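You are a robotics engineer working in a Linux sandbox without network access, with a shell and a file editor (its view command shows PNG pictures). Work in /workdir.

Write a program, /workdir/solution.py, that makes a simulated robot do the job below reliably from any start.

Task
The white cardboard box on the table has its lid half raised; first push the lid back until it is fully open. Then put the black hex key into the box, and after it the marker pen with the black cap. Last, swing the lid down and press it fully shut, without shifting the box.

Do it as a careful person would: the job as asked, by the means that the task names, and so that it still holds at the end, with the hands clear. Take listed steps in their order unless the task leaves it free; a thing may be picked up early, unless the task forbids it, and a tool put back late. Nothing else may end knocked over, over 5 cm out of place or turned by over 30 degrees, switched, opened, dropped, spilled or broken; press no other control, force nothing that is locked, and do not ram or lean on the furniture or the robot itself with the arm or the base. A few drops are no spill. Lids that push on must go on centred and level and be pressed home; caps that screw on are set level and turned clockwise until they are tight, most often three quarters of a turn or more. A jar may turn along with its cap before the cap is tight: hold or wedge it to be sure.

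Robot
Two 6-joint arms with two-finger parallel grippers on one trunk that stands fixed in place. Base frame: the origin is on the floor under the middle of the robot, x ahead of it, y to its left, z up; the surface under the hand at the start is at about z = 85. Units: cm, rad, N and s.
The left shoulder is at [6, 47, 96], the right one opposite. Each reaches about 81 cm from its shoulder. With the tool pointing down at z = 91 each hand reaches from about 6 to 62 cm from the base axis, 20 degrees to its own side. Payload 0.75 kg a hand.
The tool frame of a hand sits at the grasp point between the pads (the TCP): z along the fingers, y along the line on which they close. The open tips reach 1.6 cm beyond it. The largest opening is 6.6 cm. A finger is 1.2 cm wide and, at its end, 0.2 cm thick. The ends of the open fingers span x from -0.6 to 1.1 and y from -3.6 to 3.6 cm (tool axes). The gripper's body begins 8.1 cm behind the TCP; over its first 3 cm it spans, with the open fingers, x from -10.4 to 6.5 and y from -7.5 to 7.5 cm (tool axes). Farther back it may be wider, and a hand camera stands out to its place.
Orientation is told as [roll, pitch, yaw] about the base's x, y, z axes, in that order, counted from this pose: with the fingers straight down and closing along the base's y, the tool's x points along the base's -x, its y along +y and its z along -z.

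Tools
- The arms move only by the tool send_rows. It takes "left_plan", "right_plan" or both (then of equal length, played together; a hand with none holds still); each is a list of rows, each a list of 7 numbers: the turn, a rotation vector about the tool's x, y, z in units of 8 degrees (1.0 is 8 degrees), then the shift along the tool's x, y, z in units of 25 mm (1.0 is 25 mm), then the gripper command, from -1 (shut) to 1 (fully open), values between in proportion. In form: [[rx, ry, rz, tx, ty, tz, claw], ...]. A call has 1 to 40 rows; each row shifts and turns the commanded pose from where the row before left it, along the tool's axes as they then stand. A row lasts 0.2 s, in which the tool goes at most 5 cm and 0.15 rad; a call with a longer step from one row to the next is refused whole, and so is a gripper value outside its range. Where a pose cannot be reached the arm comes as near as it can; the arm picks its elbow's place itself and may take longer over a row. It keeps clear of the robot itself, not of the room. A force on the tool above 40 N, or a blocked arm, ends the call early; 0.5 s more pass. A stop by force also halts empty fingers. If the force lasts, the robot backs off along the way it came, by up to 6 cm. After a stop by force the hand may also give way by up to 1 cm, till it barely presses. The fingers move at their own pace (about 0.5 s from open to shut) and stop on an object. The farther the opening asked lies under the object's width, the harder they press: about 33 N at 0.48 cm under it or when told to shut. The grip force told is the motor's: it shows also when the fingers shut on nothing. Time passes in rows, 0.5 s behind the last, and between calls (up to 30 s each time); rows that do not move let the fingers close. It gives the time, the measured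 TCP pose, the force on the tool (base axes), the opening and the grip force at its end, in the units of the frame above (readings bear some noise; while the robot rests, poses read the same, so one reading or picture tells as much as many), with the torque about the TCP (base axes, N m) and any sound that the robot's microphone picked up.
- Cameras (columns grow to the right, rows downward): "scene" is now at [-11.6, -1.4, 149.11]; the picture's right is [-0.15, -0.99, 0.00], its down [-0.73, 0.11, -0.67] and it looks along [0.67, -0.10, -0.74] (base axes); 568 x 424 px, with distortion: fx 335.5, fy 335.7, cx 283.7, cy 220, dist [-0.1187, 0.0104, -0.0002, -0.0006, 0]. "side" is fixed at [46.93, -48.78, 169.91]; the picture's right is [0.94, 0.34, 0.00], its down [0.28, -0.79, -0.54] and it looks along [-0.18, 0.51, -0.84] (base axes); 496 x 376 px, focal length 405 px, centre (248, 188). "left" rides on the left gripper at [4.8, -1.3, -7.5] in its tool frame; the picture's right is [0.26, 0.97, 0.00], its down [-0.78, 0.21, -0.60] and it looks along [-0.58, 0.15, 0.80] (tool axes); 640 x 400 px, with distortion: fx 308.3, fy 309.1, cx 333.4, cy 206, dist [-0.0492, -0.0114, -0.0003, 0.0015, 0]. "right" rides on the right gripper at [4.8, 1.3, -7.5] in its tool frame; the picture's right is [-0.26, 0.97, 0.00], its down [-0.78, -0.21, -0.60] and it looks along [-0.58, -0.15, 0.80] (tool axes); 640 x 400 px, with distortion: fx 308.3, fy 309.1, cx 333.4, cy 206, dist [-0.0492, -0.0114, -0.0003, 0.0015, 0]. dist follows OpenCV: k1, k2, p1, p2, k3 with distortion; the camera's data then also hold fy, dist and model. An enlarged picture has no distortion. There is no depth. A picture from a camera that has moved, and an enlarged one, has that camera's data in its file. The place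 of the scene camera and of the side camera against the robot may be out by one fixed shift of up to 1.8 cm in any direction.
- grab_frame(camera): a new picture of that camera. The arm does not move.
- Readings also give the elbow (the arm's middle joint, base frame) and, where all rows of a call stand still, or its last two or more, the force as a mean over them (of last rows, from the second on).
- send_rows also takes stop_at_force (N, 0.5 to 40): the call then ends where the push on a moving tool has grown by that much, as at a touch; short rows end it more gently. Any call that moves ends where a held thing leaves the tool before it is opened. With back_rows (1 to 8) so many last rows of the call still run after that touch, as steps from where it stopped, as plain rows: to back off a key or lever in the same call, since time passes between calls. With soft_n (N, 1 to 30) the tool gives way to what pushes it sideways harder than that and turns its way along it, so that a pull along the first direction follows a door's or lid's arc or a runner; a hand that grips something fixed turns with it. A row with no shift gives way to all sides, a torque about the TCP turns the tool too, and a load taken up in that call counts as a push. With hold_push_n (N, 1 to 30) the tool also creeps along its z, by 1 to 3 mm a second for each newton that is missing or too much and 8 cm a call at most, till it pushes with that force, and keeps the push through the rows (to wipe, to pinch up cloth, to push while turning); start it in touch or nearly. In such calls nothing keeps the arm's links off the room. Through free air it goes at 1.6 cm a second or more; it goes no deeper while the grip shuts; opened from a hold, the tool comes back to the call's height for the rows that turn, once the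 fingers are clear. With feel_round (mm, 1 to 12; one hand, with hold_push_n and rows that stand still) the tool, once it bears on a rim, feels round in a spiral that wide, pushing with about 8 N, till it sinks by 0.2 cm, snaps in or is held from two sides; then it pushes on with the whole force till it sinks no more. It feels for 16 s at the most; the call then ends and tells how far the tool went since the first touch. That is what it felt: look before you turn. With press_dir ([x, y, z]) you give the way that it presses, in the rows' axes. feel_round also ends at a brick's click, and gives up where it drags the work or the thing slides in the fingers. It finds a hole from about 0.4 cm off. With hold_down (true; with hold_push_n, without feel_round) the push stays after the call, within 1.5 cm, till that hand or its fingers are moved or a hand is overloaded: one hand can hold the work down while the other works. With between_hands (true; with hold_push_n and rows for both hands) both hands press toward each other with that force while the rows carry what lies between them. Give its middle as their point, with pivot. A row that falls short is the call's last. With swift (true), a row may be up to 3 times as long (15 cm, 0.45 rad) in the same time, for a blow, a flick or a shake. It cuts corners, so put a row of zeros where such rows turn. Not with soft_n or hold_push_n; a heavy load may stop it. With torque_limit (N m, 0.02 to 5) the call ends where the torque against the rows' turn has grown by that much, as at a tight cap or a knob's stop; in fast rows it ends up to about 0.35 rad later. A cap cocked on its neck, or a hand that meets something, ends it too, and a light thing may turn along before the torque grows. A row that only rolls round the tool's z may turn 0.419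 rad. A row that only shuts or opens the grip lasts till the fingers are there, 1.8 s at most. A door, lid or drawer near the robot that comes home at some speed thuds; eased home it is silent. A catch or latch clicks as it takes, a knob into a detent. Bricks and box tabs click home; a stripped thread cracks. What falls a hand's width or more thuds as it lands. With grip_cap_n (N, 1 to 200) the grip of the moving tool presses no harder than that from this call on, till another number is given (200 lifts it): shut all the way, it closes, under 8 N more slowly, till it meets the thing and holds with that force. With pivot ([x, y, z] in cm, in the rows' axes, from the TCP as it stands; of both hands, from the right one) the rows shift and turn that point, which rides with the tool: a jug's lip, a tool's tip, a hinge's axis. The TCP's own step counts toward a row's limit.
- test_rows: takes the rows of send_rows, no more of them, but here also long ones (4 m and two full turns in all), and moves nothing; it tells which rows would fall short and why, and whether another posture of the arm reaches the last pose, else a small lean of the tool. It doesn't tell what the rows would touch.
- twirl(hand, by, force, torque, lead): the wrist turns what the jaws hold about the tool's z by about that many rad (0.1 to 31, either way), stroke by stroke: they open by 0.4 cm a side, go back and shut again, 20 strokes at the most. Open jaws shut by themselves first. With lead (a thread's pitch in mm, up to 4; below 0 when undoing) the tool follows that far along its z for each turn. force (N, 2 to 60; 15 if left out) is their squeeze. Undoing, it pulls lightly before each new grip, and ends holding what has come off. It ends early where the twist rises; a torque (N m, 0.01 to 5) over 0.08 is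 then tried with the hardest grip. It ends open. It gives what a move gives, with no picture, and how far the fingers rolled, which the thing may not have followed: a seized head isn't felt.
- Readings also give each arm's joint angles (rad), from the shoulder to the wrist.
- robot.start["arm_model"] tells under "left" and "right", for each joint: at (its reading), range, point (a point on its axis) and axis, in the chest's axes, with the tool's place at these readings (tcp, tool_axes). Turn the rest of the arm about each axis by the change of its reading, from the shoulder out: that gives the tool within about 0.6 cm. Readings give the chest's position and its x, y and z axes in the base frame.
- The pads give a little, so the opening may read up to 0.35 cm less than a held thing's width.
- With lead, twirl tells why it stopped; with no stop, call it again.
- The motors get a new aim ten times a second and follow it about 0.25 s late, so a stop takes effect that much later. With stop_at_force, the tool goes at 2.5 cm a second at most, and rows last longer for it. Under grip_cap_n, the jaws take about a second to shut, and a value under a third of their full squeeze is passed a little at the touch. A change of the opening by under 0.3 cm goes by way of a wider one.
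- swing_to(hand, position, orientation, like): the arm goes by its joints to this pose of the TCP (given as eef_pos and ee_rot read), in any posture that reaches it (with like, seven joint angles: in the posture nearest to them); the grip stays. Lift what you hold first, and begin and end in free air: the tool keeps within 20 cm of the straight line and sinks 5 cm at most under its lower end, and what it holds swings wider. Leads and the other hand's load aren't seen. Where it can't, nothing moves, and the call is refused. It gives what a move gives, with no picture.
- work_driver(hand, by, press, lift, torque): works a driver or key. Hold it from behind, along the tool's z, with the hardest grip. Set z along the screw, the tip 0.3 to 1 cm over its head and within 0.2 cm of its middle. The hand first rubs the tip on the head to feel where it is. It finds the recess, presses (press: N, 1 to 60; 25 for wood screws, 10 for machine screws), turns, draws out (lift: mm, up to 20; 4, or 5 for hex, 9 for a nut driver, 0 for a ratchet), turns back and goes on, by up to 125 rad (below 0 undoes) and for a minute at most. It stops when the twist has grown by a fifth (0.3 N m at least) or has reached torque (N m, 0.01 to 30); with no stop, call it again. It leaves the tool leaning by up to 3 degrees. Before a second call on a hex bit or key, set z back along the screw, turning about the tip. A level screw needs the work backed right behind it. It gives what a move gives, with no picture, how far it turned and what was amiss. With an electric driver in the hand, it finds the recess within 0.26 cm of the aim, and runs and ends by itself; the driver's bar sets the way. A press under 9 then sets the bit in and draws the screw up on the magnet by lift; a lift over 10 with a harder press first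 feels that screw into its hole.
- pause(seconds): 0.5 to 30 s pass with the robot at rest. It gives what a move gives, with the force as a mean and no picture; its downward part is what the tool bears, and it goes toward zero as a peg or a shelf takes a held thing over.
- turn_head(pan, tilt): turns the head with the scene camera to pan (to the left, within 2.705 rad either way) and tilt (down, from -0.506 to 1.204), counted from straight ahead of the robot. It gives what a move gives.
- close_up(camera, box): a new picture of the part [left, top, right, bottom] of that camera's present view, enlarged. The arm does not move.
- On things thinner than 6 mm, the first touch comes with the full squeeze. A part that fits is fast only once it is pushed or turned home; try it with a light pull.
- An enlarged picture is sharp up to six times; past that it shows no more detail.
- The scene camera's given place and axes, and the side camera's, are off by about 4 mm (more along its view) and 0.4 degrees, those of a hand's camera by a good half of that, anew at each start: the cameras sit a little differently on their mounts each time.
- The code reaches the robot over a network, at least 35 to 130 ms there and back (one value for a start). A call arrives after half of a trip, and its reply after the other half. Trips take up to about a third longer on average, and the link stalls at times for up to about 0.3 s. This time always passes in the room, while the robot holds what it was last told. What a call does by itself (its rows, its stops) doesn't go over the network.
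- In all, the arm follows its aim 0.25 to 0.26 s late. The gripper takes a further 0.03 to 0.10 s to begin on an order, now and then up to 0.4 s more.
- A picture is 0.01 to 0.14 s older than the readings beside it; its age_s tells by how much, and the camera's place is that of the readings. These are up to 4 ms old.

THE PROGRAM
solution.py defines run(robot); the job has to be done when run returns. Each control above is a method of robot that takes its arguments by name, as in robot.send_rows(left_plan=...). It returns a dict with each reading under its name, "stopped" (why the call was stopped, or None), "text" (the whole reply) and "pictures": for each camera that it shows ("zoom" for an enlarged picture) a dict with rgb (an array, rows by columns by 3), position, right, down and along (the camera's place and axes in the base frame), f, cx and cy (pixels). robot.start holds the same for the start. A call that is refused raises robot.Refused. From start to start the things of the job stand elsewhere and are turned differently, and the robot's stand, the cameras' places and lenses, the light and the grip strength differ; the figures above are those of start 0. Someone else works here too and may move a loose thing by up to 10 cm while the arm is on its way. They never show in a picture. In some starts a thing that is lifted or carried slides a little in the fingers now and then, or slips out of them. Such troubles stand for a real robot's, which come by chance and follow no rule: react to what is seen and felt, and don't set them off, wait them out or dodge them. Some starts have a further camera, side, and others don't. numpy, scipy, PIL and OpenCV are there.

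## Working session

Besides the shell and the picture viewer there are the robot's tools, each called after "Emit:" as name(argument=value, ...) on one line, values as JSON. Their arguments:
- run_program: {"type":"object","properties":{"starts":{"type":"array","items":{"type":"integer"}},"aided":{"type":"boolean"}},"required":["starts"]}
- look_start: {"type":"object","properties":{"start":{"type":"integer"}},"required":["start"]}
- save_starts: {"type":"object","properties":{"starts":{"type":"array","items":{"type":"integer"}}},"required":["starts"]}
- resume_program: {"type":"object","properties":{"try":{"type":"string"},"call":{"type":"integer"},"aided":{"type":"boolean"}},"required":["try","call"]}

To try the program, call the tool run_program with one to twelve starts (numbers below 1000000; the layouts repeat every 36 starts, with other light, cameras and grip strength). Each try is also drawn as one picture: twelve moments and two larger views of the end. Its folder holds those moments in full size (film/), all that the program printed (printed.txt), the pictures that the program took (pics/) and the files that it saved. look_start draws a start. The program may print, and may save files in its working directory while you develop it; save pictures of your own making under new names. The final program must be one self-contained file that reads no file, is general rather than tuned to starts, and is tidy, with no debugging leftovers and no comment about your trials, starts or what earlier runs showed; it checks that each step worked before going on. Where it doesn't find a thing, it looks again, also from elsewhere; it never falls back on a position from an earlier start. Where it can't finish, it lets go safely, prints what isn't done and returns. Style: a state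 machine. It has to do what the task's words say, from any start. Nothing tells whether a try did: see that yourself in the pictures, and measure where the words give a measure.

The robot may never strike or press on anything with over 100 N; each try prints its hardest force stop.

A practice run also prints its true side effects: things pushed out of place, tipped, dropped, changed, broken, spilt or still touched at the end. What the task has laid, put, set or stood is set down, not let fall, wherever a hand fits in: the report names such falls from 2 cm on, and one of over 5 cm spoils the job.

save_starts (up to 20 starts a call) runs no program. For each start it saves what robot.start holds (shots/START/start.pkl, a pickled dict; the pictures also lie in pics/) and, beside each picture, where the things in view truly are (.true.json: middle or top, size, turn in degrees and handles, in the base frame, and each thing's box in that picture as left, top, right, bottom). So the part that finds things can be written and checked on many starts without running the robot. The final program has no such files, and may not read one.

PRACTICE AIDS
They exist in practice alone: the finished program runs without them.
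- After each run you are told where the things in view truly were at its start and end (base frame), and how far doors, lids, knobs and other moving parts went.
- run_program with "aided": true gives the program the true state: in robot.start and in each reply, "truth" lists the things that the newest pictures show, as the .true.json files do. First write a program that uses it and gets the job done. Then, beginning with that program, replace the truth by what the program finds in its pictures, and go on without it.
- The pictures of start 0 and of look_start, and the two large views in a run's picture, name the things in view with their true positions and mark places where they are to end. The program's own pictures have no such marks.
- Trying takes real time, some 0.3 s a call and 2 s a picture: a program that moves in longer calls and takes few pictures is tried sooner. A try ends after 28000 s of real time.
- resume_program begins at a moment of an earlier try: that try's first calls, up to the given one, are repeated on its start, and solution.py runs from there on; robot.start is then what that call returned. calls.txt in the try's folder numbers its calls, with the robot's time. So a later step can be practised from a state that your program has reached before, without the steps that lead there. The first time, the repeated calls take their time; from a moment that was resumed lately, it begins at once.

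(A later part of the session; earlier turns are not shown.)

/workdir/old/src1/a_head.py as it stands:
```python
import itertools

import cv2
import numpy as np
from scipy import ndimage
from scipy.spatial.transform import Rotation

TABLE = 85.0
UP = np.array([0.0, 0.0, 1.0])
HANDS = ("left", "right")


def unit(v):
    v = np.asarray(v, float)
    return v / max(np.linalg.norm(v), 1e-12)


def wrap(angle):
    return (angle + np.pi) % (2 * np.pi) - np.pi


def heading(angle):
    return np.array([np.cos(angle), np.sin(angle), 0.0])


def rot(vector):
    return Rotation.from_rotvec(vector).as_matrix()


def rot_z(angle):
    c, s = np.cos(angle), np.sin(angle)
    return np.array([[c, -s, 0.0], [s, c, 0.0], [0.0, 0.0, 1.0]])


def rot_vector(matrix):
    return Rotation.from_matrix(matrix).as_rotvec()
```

```bash
cd /workdir && ls -la . src && wc -l src/*.py && cat src/a_head.py src/b_view.py src/c_box.py
```

```text
.:
total 160
drwxr-xr-x  9 agent agent  4096 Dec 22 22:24 .
drwxr-xr-x 22 root  root   4096 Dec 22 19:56 ..
-rw-r--r--  1 agent agent 42648 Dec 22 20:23 cal.pkl
-rw-r--r--  1 agent agent  1080 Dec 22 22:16 dev.py
-rw-r--r--  1 agent agent     0 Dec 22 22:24 e1.txt
-rw-r--r--  1 agent agent     0 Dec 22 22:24 e2.txt
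-rw-r--r--  1 agent agent   713 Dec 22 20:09 mont.py
-rw-r--r--  1 agent agent  2265 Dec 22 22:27 o1.txt
-rw-r--r--  1 agent agent  2362 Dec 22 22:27 o2.txt
drwxr-xr-x  3 agent agent  4096 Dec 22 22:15 old
-rwxr-xr-x  1 agent agent   331 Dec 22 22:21 par.sh
drwxr-xr-x  2 agent agent  4096 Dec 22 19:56 pics
drwxr-xr-x 12 agent agent  4096 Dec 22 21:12 runs
drwxr-xr-x 42 agent agent  4096 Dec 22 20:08 shots
-rw-r--r--  1 agent agent 31776 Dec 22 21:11 solution.py
drwxr-xr-x  2 agent agent  4096 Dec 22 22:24 src
drwxr-xr-x  3 agent agent  4096 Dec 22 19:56 start0
-rw-r--r--  1 agent agent   829 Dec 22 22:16 t1.py
-rw-r--r--  1 agent agent   956 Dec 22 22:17 t2.py
-rw-r--r--  1 agent agent  1730 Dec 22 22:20 t3.py
-rw-r--r--  1 agent agent  1324 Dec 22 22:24 t4.py
-rw-r--r--  1 agent agent  1526 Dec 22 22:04 t9.py
-rw-r--r--  1 agent agent   983 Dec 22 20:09 tab.py
drwxr-xr-x  2 agent agent  4096 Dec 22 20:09 v

src:
total 104
drwxr-xr-x 2 agent agent  4096 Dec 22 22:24 .
drwxr-xr-x 9 agent agent  4096 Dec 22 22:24 ..
-rw-r--r-- 1 agent agent  3777 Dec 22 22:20 a_head.py
-rw-r--r-- 1 agent agent  4738 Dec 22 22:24 b_view.py
-rw-r--r-- 1 agent agent  5084 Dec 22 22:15 c_box.py
-rw-r--r-- 1 agent agent 12030 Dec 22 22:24 d_fit.py
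-rw-r--r-- 1 agent agent  6915 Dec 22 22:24 e_things.py
-rw-r--r-- 1 agent agent  4888 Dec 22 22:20 f_bench.py
-rw-r--r-- 1 agent agent 11439 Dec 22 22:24 g_arm.py
-rw-r--r-- 1 agent agent 16319 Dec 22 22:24 h_plan.py
-rw-r--r-- 1 agent agent 18445 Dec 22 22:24 k_job.py
  115 src/a_head.py
   94 src/b_view.py
  100 src/c_box.py
  213 src/d_fit.py
  120 src/e_things.py
   89 src/f_bench.py
  225 src/g_arm.py
  296 src/h_plan.py
  411 src/k_job.py
 1663 total
"""Opens the box, puts the hex key and then the marker pen into it, and presses the lid shut.

A state machine (Job, at the end) alternates between looking at the table and one short action, so every step is
checked by the look that follows it. Everything is placed in the scene camera's frame; each arm learns how far its
readings are off that frame by looking at the box with its own camera. Units are cm, rad and N.
"""
import copy
import itertools
from collections import Counter, namedtuple
from enum import Enum

import cv2
import numpy as np
from scipy import ndimage
from scipy.spatial.transform import Rotation

TABLE = 85.0
AHEAD, LEFT, UP = np.eye(3)
IMPOSSIBLE = 10.0
RANDOM = np.random.default_rng(0)


class Trouble(Exception):
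    """A step did not go as planned."""


# ---------------------------------------------------------------- geometry

def length(vectors):
    return np.linalg.norm(vectors, axis=-1)


def unit(vectors):
    return vectors / np.maximum(length(vectors), 1e-12)[..., None]


def dot(first, second):
    return (first * second).sum(axis=-1)


def stack(*parts):
    return np.stack(np.broadcast_arrays(*parts), axis=-1)


def wrap(angle):
    return (angle + np.pi) % (2 * np.pi) - np.pi


def heading(angle):
    return stack(np.cos(angle), np.sin(angle), 0.0)


def rot(vectors):
    vectors = np.asarray(vectors, float)
    return Rotation.from_rotvec(vectors.reshape(-1, 3)).as_matrix().reshape(vectors.shape + (3,))


def about(axis, angles):
    return rot(np.multiply.outer(angles, axis))


def apply(axes, vectors):
    return (axes @ np.asarray(vectors)[..., None])[..., 0]


class Frame:
    """A place with its axes, or a whole array of them."""

    def __init__(self, position, axes):
        self.position, self.axes = np.asarray(position, float), axes

    def __getitem__(self, index):
        return Frame(self.position[index], self.axes[index])

    def __matmul__(self, other):
        return Frame(self.position + apply(self.axes, other.position), self.axes @ other.axes)

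    def inverse(self):
        back = self.axes.swapaxes(-1, -2)
        return Frame(-apply(back, self.position), back)

    def shifted(self, shift):
        return Frame(self.position + shift, self.axes)

    def to_world(self, points):
        return points @ self.axes.swapaxes(-1, -2) + self.position[..., None, :]

    def to_local(self, points):
        return (points - self.position[..., None, :]) @ self.axes


def strain(value, least, ample, weight=1.0):
    """A cost that fades as a margin grows from the least to an ample one, and is IMPOSSIBLE short of the least."""
    share = (value - least) / (ample - least)
    return np.where(share >= 0, weight * np.exp(-3 * np.maximum(share, 0)), IMPOSSIBLE - 3 * share)


def optimise(cost, bounds, count, seed=None, rounds=14):
    """The cheapest numbers within bounds, and their cost: random draws, then ever finer changes to the best."""
    def rate(pool):
        return np.concatenate([cost(part) for part in np.array_split(pool, 1 + len(pool) // 250)])

    low, high = np.array(bounds, float).T
    pool = RANDOM.uniform(low, high, (count, len(low)))
    if seed is not None:
        pool[0] = np.clip(seed, low, high)
    costs = rate(pool)
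    for step in range(rounds):
        best = np.argsort(costs)[:max(3, 2 * (rounds - step))]
        shape = (count // 8, len(low))
        change = RANDOM.normal(size=shape) * (RANDOM.random(shape) < 0.6) * RANDOM.uniform(0.2, 1.5, (shape[0], 1))
        change *= (high - low) * 0.15 * 0.07 ** (step / rounds)
        children = np.clip(pool[RANDOM.choice(best, shape[0])] + change, low, high)
        pool, costs = np.vstack([pool[best], children]), np.r_[costs[best], rate(children)]
    return pool[costs.argmin()], costs.min()
# ---------------------------------------------------------------- pictures

class View:
    """An undistorted picture with its pinhole camera."""

    def __init__(self, picture):
        self.rgb = np.ascontiguousarray(picture["rgb"], np.uint8)
        self.f, self.cx, self.cy = picture["f"], picture["cx"] - 0.5, picture["cy"] - 0.5
        self.position = np.array(picture["position"], float)
        axes = np.array([picture["right"], picture["down"], picture["along"]], float)
        left, _, right = np.linalg.svd(axes)
        self.axes = left @ right
        self.valid = np.ones(self.rgb.shape[:2], bool)
        self.source = np.indices(self.valid.shape)[::-1]
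        if picture.get("dist") is not None:
            self._undistort(picture.get("fy", self.f), np.array(picture["dist"], float))
        self.height, self.width = self.valid.shape

    def _undistort(self, fy, dist):
        height, width = self.valid.shape
        lens = np.array([[self.f, 0, self.cx], [0, fy, self.cy], [0, 0, 1]])
        pad = 24
        self.cx, self.cy = self.cx + pad, self.cy + pad
        pinhole = np.array([[self.f, 0, self.cx], [0, self.f, self.cy], [0, 0, 1]])
        u, v = cv2.initUndistortRectifyMap(lens, dist, None, pinhole, (width + 2 * pad, height + 2 * pad), cv2.CV_32FC1)
        self.rgb = cv2.remap(self.rgb, u, v, cv2.INTER_LINEAR, borderMode=cv2.BORDER_REPLICATE)
        self.valid, self.source = (u >= 0) & (u <= width - 1) & (v >= 0) & (v <= height - 1), np.array([u, v])

    def carried(self, frame):
        """The same picture, its camera's place and axes taken as lying in this frame."""
        other = copy.copy(self)
        other.position, other.axes = frame.position + frame.axes @ self.position, self.axes @ frame.axes.T
        return other

    def moved(self, change, pivot):
        """The same picture, its camera turned about a pivot (three numbers) and then shifted (three more)."""
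        axes = rot(change[:3])
        return self.carried(Frame(pivot - axes @ pivot + change[3:], axes))

    def project(self, points):
        local = (np.asarray(points, float) - self.position) @ self.axes.T
        depth = np.maximum(local[..., 2:], 1e-3)
        return local[..., :2] / depth * self.f + (self.cx, self.cy)

    def rays(self, pixels):
        flat = (np.asarray(pixels, float) - (self.cx, self.cy)) / self.f
        return flat @ self.axes[:2] + self.axes[2]

    def cover(self, centres, radii):
        """The pixels that these balls cover."""
        mask = np.zeros((self.height, self.width), np.uint8)
        depths = (centres - self.position) @ self.axes[2]
        for pixel, radius, depth in zip(self.project(centres), radii, depths):
            if depth > radius:
                cv2.circle(mask, tuple(np.rint(pixel).astype(int)), int(self.f * radius / depth + 1), 1, -1)
        return mask > 0

    def window(self, points, margin):
        """Left, top, right and bottom of the part of the camera's own picture that holds these points."""
        pixels = self.project(points)
        (left, top), (right, bottom) = np.maximum([pixels.min(axis=0) - margin, pixels.max(axis=0) + margin], 0).astype(int)
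        u, v = self.source[:, top:bottom, left:right][:, self.valid[top:bottom, left:right]]
        return [int(u.min()), int(v.min()), int(u.max()), int(v.max())] if len(u) > 400 else None

    def inside(self, pixels, border=0):
        u, v = pixels[..., 0], pixels[..., 1]
        return (u >= border) & (u <= self.width - 1 - border) & (v >= border) & (v <= self.height - 1 - border)

    def lookup(self, image, pixels, outside=0):
        """Nearest-pixel values of an image of this view."""
        u = np.clip(np.rint(pixels[..., 0]), 0, self.width - 1).astype(int)
        v = np.clip(np.rint(pixels[..., 1]), 0, self.height - 1).astype(int)
        return np.where(self.inside(pixels), image[v, u], outside)

    def tones(self, blur):
        """Log brightness, warmth (yellow against blue) and redness (red against green)."""
        smooth = np.log(cv2.GaussianBlur(self.rgb.astype(np.float32), (0, 0), blur) + 4)
        red, green, blue = cv2.split(smooth)
        return 0.3 * red + 0.5 * green + 0.2 * blue, 0.4 * red + 0.6 * green - blue, red - green


def sample(image, pixels):
    """Bilinear values of an image at a two-dimensional array of pixels."""
    pixels = np.clip(pixels, -1e4, 1e4).astype(np.float32)
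    return cv2.remap(image, pixels[..., 0], pixels[..., 1], cv2.INTER_LINEAR, borderMode=cv2.BORDER_REPLICATE)


def grow(mask, radius):
    kernel = cv2.getStructuringElement(cv2.MORPH_ELLIPSE, (2 * radius + 1,) * 2)
    return cv2.dilate(mask.astype(np.uint8), kernel) > 0


def shrink(mask, radius):
    return ~grow(~mask, radius)
# ---------------------------------------------------------------- the box

class Box:
    """The box in its own frame: origin under its middle, x along it, y toward the hinge."""

    HALF_LENGTH, HALF_WIDTH, HEIGHT, FLOOR = 9.75, 5.6, 8.6, 0.15
    LID, FLAP, FLAP_INSET, FLAP_SETBACK = 11.1, 1.5, 0.6, 0.15
    HINGE = np.array([0.0, HALF_WIDTH, HEIGHT + 0.05])
    HALF_RAISED, OPEN = np.radians(75), np.radians(150)

    def __init__(self, x, y, yaw, lid):
        self.origin = np.array([x, y, TABLE])
        self.yaw, self.lid = yaw, lid
        self.axes = about(UP, yaw)

    def with_lid(self, lid):
        return Box(*self.origin[:2], self.yaw, lid)

    def to_world(self, points):
        return np.asarray(points) @ self.axes.T + self.origin

    def to_local(self, points):
        return (np.asarray(points) - self.origin) @ self.axes

    def apart(self, other):
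        """The most that a corner lies off the other box's."""
        return length(self.origin - other.origin) + 11 * abs(wrap(self.yaw - other.yaw))

    @staticmethod
    def lid_axes(lid):
        """Directions from the hinge to the free edge, and out of the lid's inner face."""
        c, s = np.cos(lid), np.sin(lid)
        return stack(0.0, -c, s), stack(0.0, -s, -c)

    def panels(self):
        """Corner and two sides of each panel: four walls, floor, lid and flap."""
        a, b, h = self.HALF_LENGTH, self.HALF_WIDTH, self.HEIGHT
        out, inner = self.lid_axes(self.lid)
        along, across, up = 2 * a * AHEAD, 2 * b * LEFT, h * UP
        corner = np.array([-a, -b, 0])
        flap = self.HINGE + (self.LID - self.FLAP_SETBACK) * out + (self.FLAP_INSET - a, 0, 0)
        return np.array([
            (corner, along, up), (corner + across, along, up), (corner, across, up), (corner + along, across, up),
            (corner, along, across), (self.HINGE - along / 2, along, self.LID * out),
            (flap, along * (1 - self.FLAP_INSET / a), self.FLAP * inner)])

    def outline(self, spacing):
        """Points on the panels' edges in the box frame, and the edges' directions there."""
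        lines = []
        for index, (corner, first, second) in enumerate(self.panels()):
            sides = [(corner, first), (corner + second, first), (corner, second), (corner + first, second)]
            lines += (sides if index < 2 else sides[:2] if index < 4 else [] if index == 4 else sides[1:])
        points, directions = [], []
        for start, side in lines:
            count = max(1, int(round(length(side) / spacing)))
            points.append(start + np.outer((np.arange(count) + 0.5) / count, side))
            directions.append(np.tile(unit(side), (count, 1)))
        return np.vstack(points), np.vstack(directions)

    def hides(self, points, eye):
        """Which points a panel hides from the eye (both in the box frame)."""
        rays = eye - points
        distance, hidden = length(rays), False
        for corner, first, second in self.panels():
            normal = unit(np.cross(first, second))
            gap, rate = (corner - points) @ normal, rays @ normal
            share = gap / np.where(np.abs(rate) < 1e-9, 1e-9, rate)
            hit = points + share[..., None] * rays - corner
            u, v = hit @ first / (first @ first), hit @ second / (second @ second)
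            within = (u > 0) & (u < 1) & (v > 0) & (v < 1)
            hidden = hidden | (within & (share * distance > 0.25) & (np.abs(gap) > 0.1) & (share < 1))
        return hidden

    def silhouette(self, view):
        mask = np.zeros((view.height, view.width), np.uint8)
        for corner, first, second in self.panels():
            quad = self.to_world([corner, corner + first, corner + first + second, corner + second])
            cv2.fillConvexPoly(mask, np.rint(np.clip(view.project(quad), -9e3, 9e3)).astype(np.int32), 1)
        return mask > 0

    def from_lid(self, points, lid):
        """Box-frame points as: along the hinge, out from it, and off the lid's inner face."""
        y, z = points[..., 1] - self.HINGE[1], points[..., 2] - self.HINGE[2]
        c, s = np.cos(lid), np.sin(lid)
        return points[..., 0], z * s - y * c, -y * s - z * c

    def lid_gaps(self, points, lid):
        """How far box-frame points are from the lid and its flap."""
        along, out, off = self.from_lid(points, lid)
        sheet = (out - np.clip(out, 0, self.LID)) ** 2 + off ** 2
        flap = (out - self.LID + self.FLAP_SETBACK) ** 2 + (off - np.clip(off, 0, self.FLAP)) ** 2
        return np.sqrt(np.maximum(np.abs(along) - self.HALF_LENGTH, 0) ** 2 + np.minimum(sheet, flap))

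    def outside(self, points):
        """How far box-frame points lie outside the walls, seen from above; negative is inside."""
        x, y = np.abs(points[..., 0]) - self.HALF_LENGTH, np.abs(points[..., 1]) - self.HALF_WIDTH
        return np.sqrt(np.maximum(x, 0) ** 2 + np.maximum(y, 0) ** 2) + np.minimum(np.maximum(x, y), 0)

    def wall_gaps(self, points):
        return np.sqrt(self.outside(points) ** 2 + np.maximum(points[..., 2] - self.HEIGHT, 0) ** 2)
```

```bash
cd /workdir && cat src/d_fit.py src/e_things.py
```

```text
class Evidence:
    """What a picture says about the box: its edges, and where the warm grey of card shows."""

    BINS = 8

    def __init__(self, view, expected=None):
        self.view = view
        self.light, self.warm, redness = view.tones(0.8)
        light, warm, redness = view.tones(2.0)
        clipped = grow(cv2.blur(view.rgb.max(axis=2), (3, 3)) >= 250, 1)
        bright = np.percentile(light[view.valid], 90)
        self.blind = grow(self.light < bright - 1.15, 3) | grow(~view.valid, 2)
        plain = ~self.blind & ~clipped & (light > bright - 0.6)
        plain &= np.abs(redness - np.median(redness[plain] if plain.any() else redness)) < 0.08
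        around = plain if expected is None else plain & ~grow(expected.silhouette(view), 12)
        around = around if around.sum() > 500 else plain
        cool = np.percentile(warm[around], 45) if around.any() else 0.0
        neutral = np.abs(redness - np.median(redness[around] if around.any() else redness)) < 0.1
        card = np.clip((warm - cool - 0.025) / 0.04, 0, 1) * np.clip((cool + 0.3 - warm) / 0.05, 0, 1)
        self.card = np.where(self.blind, 0.4, np.where(clipped, 0.1, card * neutral)).astype(np.float32)
        self.warm = cv2.GaussianBlur(self.warm, (0, 0), 1.0)
        self._edges = {}

    @staticmethod
    def strength(light_slope, warm_slope):
        slope = np.sqrt(light_slope ** 2 + (1.5 * warm_slope) ** 2)
        return slope ** 2 / (slope ** 2 + 0.018 ** 2)

    def edges(self, spread):
        """Edge strength for each direction of the normal, spread over some pixels."""
        if spread not in self._edges:
            slopes = [cv2.Sobel(image, cv2.CV_32F, *order, scale=0.125)
                      for image in (self.light, self.warm) for order in ((1, 0), (0, 1))]
            maps = []
            for angle in np.arange(self.BINS) * np.pi / self.BINS:
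                c, s = np.cos(angle), np.sin(angle)
                across = self.strength(c * slopes[0] + s * slopes[1], c * slopes[2] + s * slopes[3])
                aligned = (c * slopes[0] + s * slopes[1]) ** 2 / (slopes[0] ** 2 + slopes[1] ** 2 + 1e-9)
                edge = cv2.GaussianBlur(np.where(self.blind, 0, across * aligned ** 3).astype(np.float32), (0, 0), 0.8)
                edge = cv2.dilate(edge, cv2.getStructuringElement(cv2.MORPH_ELLIPSE, (2 * spread + 1,) * 2))
                maps.append(np.where(self.blind, 0.3, cv2.GaussianBlur(edge, (0, 0), 0.6 * spread)))
            self._edges[spread] = np.array(maps, np.float32)
        return self._edges[spread]

    def template(self, box, view, spacing):
        """Box-frame points to test a pose with: on visible edges, on the card and just off it."""
        points, directions = box.outline(spacing)
        seen = ~box.hides(points, box.to_local(view.position))
        grid = np.array(list(itertools.product((0.12, 0.37, 0.63, 0.88), (0.2, 0.8))))
        on_card = np.vstack([corner + grid @ (first, second) for corner, first, second in box.panels()[:6]])
        eye = box.to_local(view.position)
        side = np.cross(directions, points - eye)[seen]
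        side /= np.linalg.norm(side, axis=1, keepdims=True)
        off_card = np.vstack([points[seen] + 1.2 * side, points[seen] - 1.2 * side])
        off_card = off_card[box.hides(2 * off_card - eye, eye) == 0]
        return points[seen], directions[seen], on_card, off_card

    def score(self, template, to_pixels, spread):
        """Rates many poses at once; to_pixels maps box-frame points to (pose, point, 2) pixels."""
        points, directions, on_card, off_card = template
        view, edges = self.view, self.edges(spread)
        pixels = to_pixels(points)
        along = to_pixels(points + 0.3 * directions) - pixels
        bins = np.rint(np.arctan2(along[..., 0], -along[..., 1]) * self.BINS / np.pi).astype(int) % self.BINS
        u = np.clip(np.rint(pixels[..., 0]), 0, view.width - 1).astype(int)
        v = np.clip(np.rint(pixels[..., 1]), 0, view.height - 1).astype(int)
        edge = np.where(view.inside(pixels), edges[bins, v, u], 0.3).mean(axis=1)
        on = view.lookup(self.card, to_pixels(on_card), 0.4).mean(axis=1)
        off = view.lookup(self.card, to_pixels(off_card), 0.4).mean(axis=1) if len(off_card) else 0.4
        return edge + 0.5 * (on - off)


class Fit:
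    """A box and a camera correction that explain a picture.

    The ten numbers are changes of the box's x, y, yaw and lid, then the camera's turn and shift.
    """

    def __init__(self, evidence, box, sigma, pivot=None):
        self.evidence, self.prior, self.sigma = evidence, box, np.maximum(np.array(sigma, float), 1e-5)
        self.pivot = evidence.view.position if pivot is None else pivot
        self.change, self.covariance = np.zeros(10), np.diag(self.sigma ** 2)
        self.quality, self.seen = 0.0, 0.0

    def at(self, change):
        box = Box(*(self.prior.origin[:2] + change[:2]), self.prior.yaw + change[2], self.prior.lid + change[3])
        return box, self.evidence.view.moved(change[4:], self.pivot)

    @property
    def box(self):
        return self.at(self.change)[0]

    @property
    def view(self):
        return self.at(self.change)[1]

    def _pixels(self, changes, points, lid):
        """Pixels of box-frame points (made for this lid angle) under each of many changes."""
        view = self.evidence.view
        local = np.broadcast_to(points, (len(changes),) + points.shape).copy()
        on_lid = self.prior.lid_gaps(points, lid) < self.prior.wall_gaps(points)
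        swing = about(-AHEAD, self.prior.lid + changes[:, 3] - lid)
        local[:, on_lid] = (points[on_lid] - Box.HINGE) @ swing.transpose(0, 2, 1) + Box.HINGE
        origin = self.prior.origin + changes[:, :3] * (1, 1, 0) - changes[:, 7:] - self.pivot
        world = Frame(origin, about(UP, self.prior.yaw + changes[:, 2])).to_world(local)
        return view.project(world @ rot(changes[:, 4:7]) + self.pivot)

    def search(self, spreads=(7, 7, 4, 4, 2, 2), count=1500):
        """Cross-entropy search over the prior."""
        mean, cover = self.change, np.diag(self.sigma ** 2)
        for step, spread in enumerate(spreads):
            box, view = self.at(mean)
            template = self.evidence.template(box, view, 2.0)
            changes = RANDOM.multivariate_normal(mean, cover, count * (4 if step == 0 else 1))
            score = self.evidence.score(template, lambda points: self._pixels(changes, points, box.lid), spread)
            score -= 0.004 * ((changes / self.sigma) ** 2).sum(axis=1)
            best = changes[np.argsort(-score)[:50]]
            mean, cover = best[:20].mean(axis=0), 1.5 * np.cov(best.T) + np.diag((0.02 * self.sigma) ** 2)
        self.change = mean
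        return self

    def _profiles(self, reach):
        """Visible edge points with their normals and the edge strength along those."""
        box, view = self.at(self.change)
        points, directions = box.outline(0.6)
        pixels = view.project(box.to_world(points))
        along = view.project(box.to_world(points + 0.3 * directions)) - pixels
        size = length(along)
        visible = ~box.hides(points, box.to_local(view.position))
        keep = visible & (size > 0.3) & (view.lookup(self.evidence.blind, pixels, True) == 0)
        self.seen = keep.sum() / max(visible.sum(), 1)
        points, pixels, along = points[keep], pixels[keep], unit(along[keep])
        if len(points) < 20:
            return None
        normals = along[:, ::-1] * (-1, 1)
        steps = np.arange(-reach - 0.5, reach + 0.75, 0.5)
        lines = pixels[:, None] + steps[None, :, None] * normals[:, None]
        light, warm = (sum(sample(image, lines + k * along[:, None]) for k in (-3, -1.5, 0, 1.5, 3)) / 5
                       for image in (self.evidence.light, self.evidence.warm))
        light, warm = light[:, 2:] - light[:, :-2], warm[:, 2:] - warm[:, :-2]
        slope = np.hypot(light, 1.5 * warm)
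        peak = np.zeros_like(slope, bool)
        peak[:, 1:-1] = (slope[:, 1:-1] >= slope[:, :-2]) & (slope[:, 1:-1] > slope[:, 2:])
        peak &= view.lookup(self.evidence.blind, lines[:, 1:-1], True) == 0
        return points, pixels, normals, steps[1:-1], self.evidence.strength(light, warm) * peak

    def refine(self, widths=(5, 4, 3, 2.5, 2, 1.5, 1.5, 1.2)):
        """Pulls the model's edges onto the picture's."""
        for width in widths:
            found = self._profiles(int(3 * width))
            if found is None:
                self.quality = 0.0
                return self
            points, pixels, normals, steps, strength = found
            pull = strength * np.exp(-0.5 * (steps / width) ** 2)
            weight, miss = pull.max(axis=1), steps[pull.argmax(axis=1)]
            nudged = self._pixels(self.change + 1e-4 * np.eye(10), points, self.box.lid)
            slopes = np.einsum("kni,ni->nk", nudged - pixels, normals) / 1e-4
            normal = slopes.T @ (weight[:, None] * slopes) / 4 + np.diag(self.sigma ** -2)
            self.change = self.change + np.linalg.solve(normal, slopes.T @ (weight * miss) / 4 - self.change / self.sigma ** 2)
        self.quality = weight.mean()
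        self.covariance = np.linalg.inv(normal)
        return self

    def rating(self):
        box, view = self.at(self.change)
        template = self.evidence.template(box, view, 1.0)
        coarse = self.evidence.score(template, lambda points: view.project(box.to_world(points))[None], 1)[0]
        return self.quality + coarse - 0.004 * ((self.change / self.sigma) ** 2).sum()


def scan_for_box(evidence, lids):
    """The likeliest poses of the box anywhere on the table, best first."""
    view, found = evidence.view, []
    xs, ys = np.meshgrid(np.arange(18, 80, 1.5), np.arange(-60, 60, 1.5))
    cells = np.c_[xs.ravel(), ys.ravel(), np.full(xs.size, TABLE)]
    probes = np.array(list(itertools.product((-3, 3), (-3, 3), (2, 7))))
    card = view.lookup(evidence.card, view.project(cells[:, None] + probes)).mean(axis=1)
    cells = cells[card > min(0.55, 0.8 * card.max())]
    blocks = np.floor(cells[:, :2] / 15).astype(int)
    for block in np.unique(blocks, axis=0):
        places = cells[(blocks == block).all(axis=1)]
        for lid, yaw in itertools.product(lids, np.radians(np.arange(0, 360, 8))):
            box = Box(*places.mean(axis=0)[:2], yaw, lid)
            score = evidence.score(evidence.template(box, view, 2.5),
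                                   lambda points: view.project(points @ box.axes.T + places[:, None]), 3)
            found.append((score.max(), Box(*places[score.argmax(), :2], yaw, lid)))
    kept = []
    for _, box in sorted(found, key=lambda item: -item[0]):
        if all(np.linalg.norm(box.origin - other.origin) > 4 or abs(wrap(box.yaw - other.yaw)) > 0.3
               or box.lid != other.lid for other in kept):
            kept.append(box)
    return kept[:5]


def likeliest_lid(evidence, box):
    """The box where it stands, with the lid angle that explains the picture best."""
    view = evidence.view
    return max((box.with_lid(lid) for lid in np.radians(np.arange(0, 154, 3))),
               key=lambda other: evidence.score(evidence.template(other, view, 1.5),
                                                lambda points: view.project(other.to_world(points))[None], 1)[0])


def find_box(view, last, lids):
    """The best fit of the box to a scene picture; where it was last is favoured."""
    evidence = Evidence(view)
    fits = [Fit(evidence, box, [1.5, 1.5, 0.1, 0.09, 0.003, 0.003, 0.003, 0, 0, 0.3]).search((3, 2, 1), 400)
            for box in scan_for_box(evidence, lids)]
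    if last is not None:
        fits += [Fit(evidence, box, [0.5, 0.5, 0.03, 0.06, 0.002, 0.002, 0.002, 0, 0, 0.1]).search((2, 1), 300)
                 for box in (last, likeliest_lid(evidence, last))]
    return max((fit.refine((3, 2, 1.5, 1.2, 1, 1)) for fit in fits), default=None,
               key=lambda fit: fit.rating() + 0.12 * (last is not None and fit.box.apart(last) < 1.0))
# ---------------------------------------------------------------- the key and the pen

def strokes_of(lines, count):
    """Evenly spaced points on lines given as (x, y) to (x, y), in the plane z = 0."""
    ends = np.array(lines, float)
    return np.pad(np.linspace(ends[:, :2], ends[:, 2:], count, axis=1), ((0, 0), (0, 0), (0, 1)))


class Kind:
    """The shape and looks of a long thing. Its frame: x along the part that is gripped, z up as it lies."""

    def __init__(self, name, radius, core, black, blank, grip_range, most_roll, sides):
        self.name, self.radius, self.grip_range, self.most_roll, self.sides = name, radius, grip_range, most_roll, sides
        self.core = strokes_of(core, 6).reshape(-1, 3)
        self.black, self.blank = strokes_of(black, 6), strokes_of(blank, 6)


KEY = Kind("hex key", 0.25,
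           core=[(-4.5, 0, -0.5, 0), (0.5, 0, 4.5, 0), (4.5, 0.6, 4.5, 3.1)],
           black=[(-4.5, 0, -2, 0), (-1.5, 0, 1, 0), (1.5, 0, 4, 0), (4.5, 0.8, 4.5, 3.1)],
           blank=[(-4.5, -0.7, 0, -0.7), (0.5, -0.7, 4.5, -0.7), (-4.5, 0.7, -1, 0.7), (-0.5, 0.7, 3.2, 0.7),
                  (-5.2, 0, -6.2, 0), (5.2, 0, 5.2, 3.2), (3.8, 1.1, 3.8, 3.2), (4.5, 3.9, 4.5, 4.9)],
           grip_range=(-3.0, 2.3), most_roll=0.22, sides=(1, -1))
PEN = Kind("marker pen", 0.9,
           core=[(-5.85, 0, -0.5, 0), (0.5, 0, 5.85, 0)],
           black=[(2.3, 0.6, 6.4, 0.6), (2.3, -0.6, 6.4, -0.6), (2.3, 0, 6.4, 0), (-6.35, -0.45, -6.35, 0.45)],
           blank=[(-5.5, 0.3, 1.5, 0.3), (-5.5, -0.3, 1.5, -0.3), (1.4, -0.5, 1.4, 0.5), (2.3, 1.7, 6.5, 1.7),
                  (2.3, -1.7, 6.5, -1.7), (8.9, -1, 8.9, 1), (-8.9, -1, -8.9, 1), (-7.5, 1.7, -5, 1.7),
                  (-7.5, -1.7, -5, -1.7)],
           grip_range=(-3.0, 0.9), most_roll=0.45, sides=(1,))


class Thing:
    """A key or pen where it lies; side tells which way up."""

    def __init__(self, kind, x, y, yaw, side):
        self.kind, self.yaw, self.side = kind, yaw, side
        self.frame = Frame((x, y, TABLE + kind.radius), about(UP, yaw))
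        self.core = kind.core * (1, side, 1)
        self.points = self.frame.to_world(self.core)

    def surroundings(self):
        """Points on the thing and just round it, all of which a look at it should take in."""
        return self.frame.to_world(self.kind.blank[:, [0, -1]].reshape(-1, 3) * (1.1, 1.3 * self.side, 1))


class Shades:
    """A picture laid flat at some height over a patch of the table: how black and how blank each place is."""

    PER_CM = 8

    def __init__(self, view, hidden, box, height, middle, half):
        self.low = middle[:2] - half
        steps = np.arange(0, 2 * half, 1 / self.PER_CM)
        places = stack(self.low[0] + steps[:, None], self.low[1] + steps, height)
        pixels = view.project(places)
        behind = box.hides(box.to_local(places[2::4, 2::4]), box.to_local(view.position))
        behind = cv2.resize(behind.astype(np.uint8), pixels.shape[:2], interpolation=cv2.INTER_NEAREST)
        self.known = view.lookup(view.valid & ~hidden, pixels, False) & ~grow(behind, 2)
        rgb = cv2.GaussianBlur(sample(view.rgb, pixels).astype(np.float32), (0, 0), 0.8)
        rgb /= 1 + np.percentile(rgb[self.known][::7] if self.known.any() else rgb[0], 75, axis=0).astype(np.float32)
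        most, least = rgb.max(axis=2), rgb.min(axis=2)
        ground = cv2.morphologyEx(cv2.blur(most, (5, 5)), cv2.MORPH_CLOSE, np.ones((3 * self.PER_CM + 1,) * 2))
        ground = np.clip(ground, 0.4, 1.0)
        self.black = np.clip((0.9 - most / ground) / 0.55, 0, 1)
        self.blank = np.clip((least / ground - 0.35) / 0.5, 0, 1)

    def _read(self, image, points):
        """For each stroke of points: its mean where it can be seen, and how much of it can."""
        cells = np.rint((points - self.low) * self.PER_CM).astype(int).clip(0, len(image) - 1)
        seen = self.known[cells[..., 0], cells[..., 1]]
        total = (image[cells[..., 0], cells[..., 1]] * seen).sum(axis=-1)
        return np.where(seen.sum(axis=-1) > 1, total / np.maximum(seen.sum(axis=-1), 1), 0.8), seen.mean(axis=-1)

    def match(self, kind, side, guesses):
        """How well guesses of (x, y, yaw, scale) fit, from 0 to 1."""
        x, y, yaw, scale = guesses.T[..., None, None]
        c, s = scale * np.cos(yaw), scale * np.sin(yaw)
        (black, seen), (blank, seen_around) = (
            self._read(image, stack(x + c * p[..., 0] - s * side * p[..., 1], y + s * p[..., 0] + c * side * p[..., 1]))
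            for image, p in ((self.black, kind.black), (self.blank, kind.blank)))
        black = (black.mean(axis=1) + black.min(axis=1)) / 2
        blank = (blank.mean(axis=1) + np.sort(blank, axis=1)[:, 1]) / 2
        unseen = np.maximum(0.8 - seen.mean(axis=1), 0) + np.maximum(0.5 - seen.min(axis=1), 0)
        unseen += np.maximum(0.6 - seen_around.mean(axis=1), 0)
        return (black + blank) / 4 + np.minimum(black, blank) / 2 - 1.5 * unseen

    def guesses(self, kind, side):
        """Poses that put the thing's first black stroke on a black place with bare surroundings."""
        bare = cv2.blur(np.where(self.known, self.blank, 0.7).astype(np.float32), (5 * self.PER_CM,) * 2)
        likely = self.known & (self.black > 0.4) & (bare > 0.45)
        places = self.low + 2 * np.argwhere(likely[::2, ::2]) / self.PER_CM
        places = places[::1 + len(places) // 2500]
        yaws = np.radians(np.arange(0, 360, 4))
        middles = places[:, None] - apply(about(UP, yaws), kind.black[0].mean(axis=0) * (1, side, 1))[:, :2]
        return stack(middles[..., 0], middles[..., 1], yaws, 1.0).reshape(-1, 4)


def find_thing(kind, view, box, middle, half, hidden=False, least=0.62):
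    """The thing, if the picture shows it lying within this far of a place on the table or in the box."""
    shades = Shades(view, np.asarray(hidden), box, TABLE + kind.radius, middle, half)
    best, found = least, None
    for side in kind.sides:
        guesses = shades.guesses(kind, side)
        if len(guesses) == 0:
            continue
        fits = np.concatenate([shades.match(kind, side, part) for part in np.array_split(guesses, 1 + len(guesses) // 9000)])
        guess, room = guesses[fits.argmax()], np.array([0.7, 0.7, 0.1, 0.1])
        (x, y, yaw, _), cost = optimise(lambda pool: -shades.match(kind, side, pool), np.c_[guess - room, guess + room],
                                        800, guess)
        if -cost > best:
            best, found = -cost, Thing(kind, x, y, yaw, side)
    if found is None:
        return None
    # The markings lie on the side that faces the camera, so they seem shifted along the thing.
    sight = found.frame.to_local(view.position[None])[0]
    x, y, _ = found.frame.position + found.frame.axes[:, 0] * 0.8 * kind.radius * sight[0] / length(sight[1:])
    found = Thing(kind, x, y, found.yaw, found.side)
    found.score = best
    return found
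```

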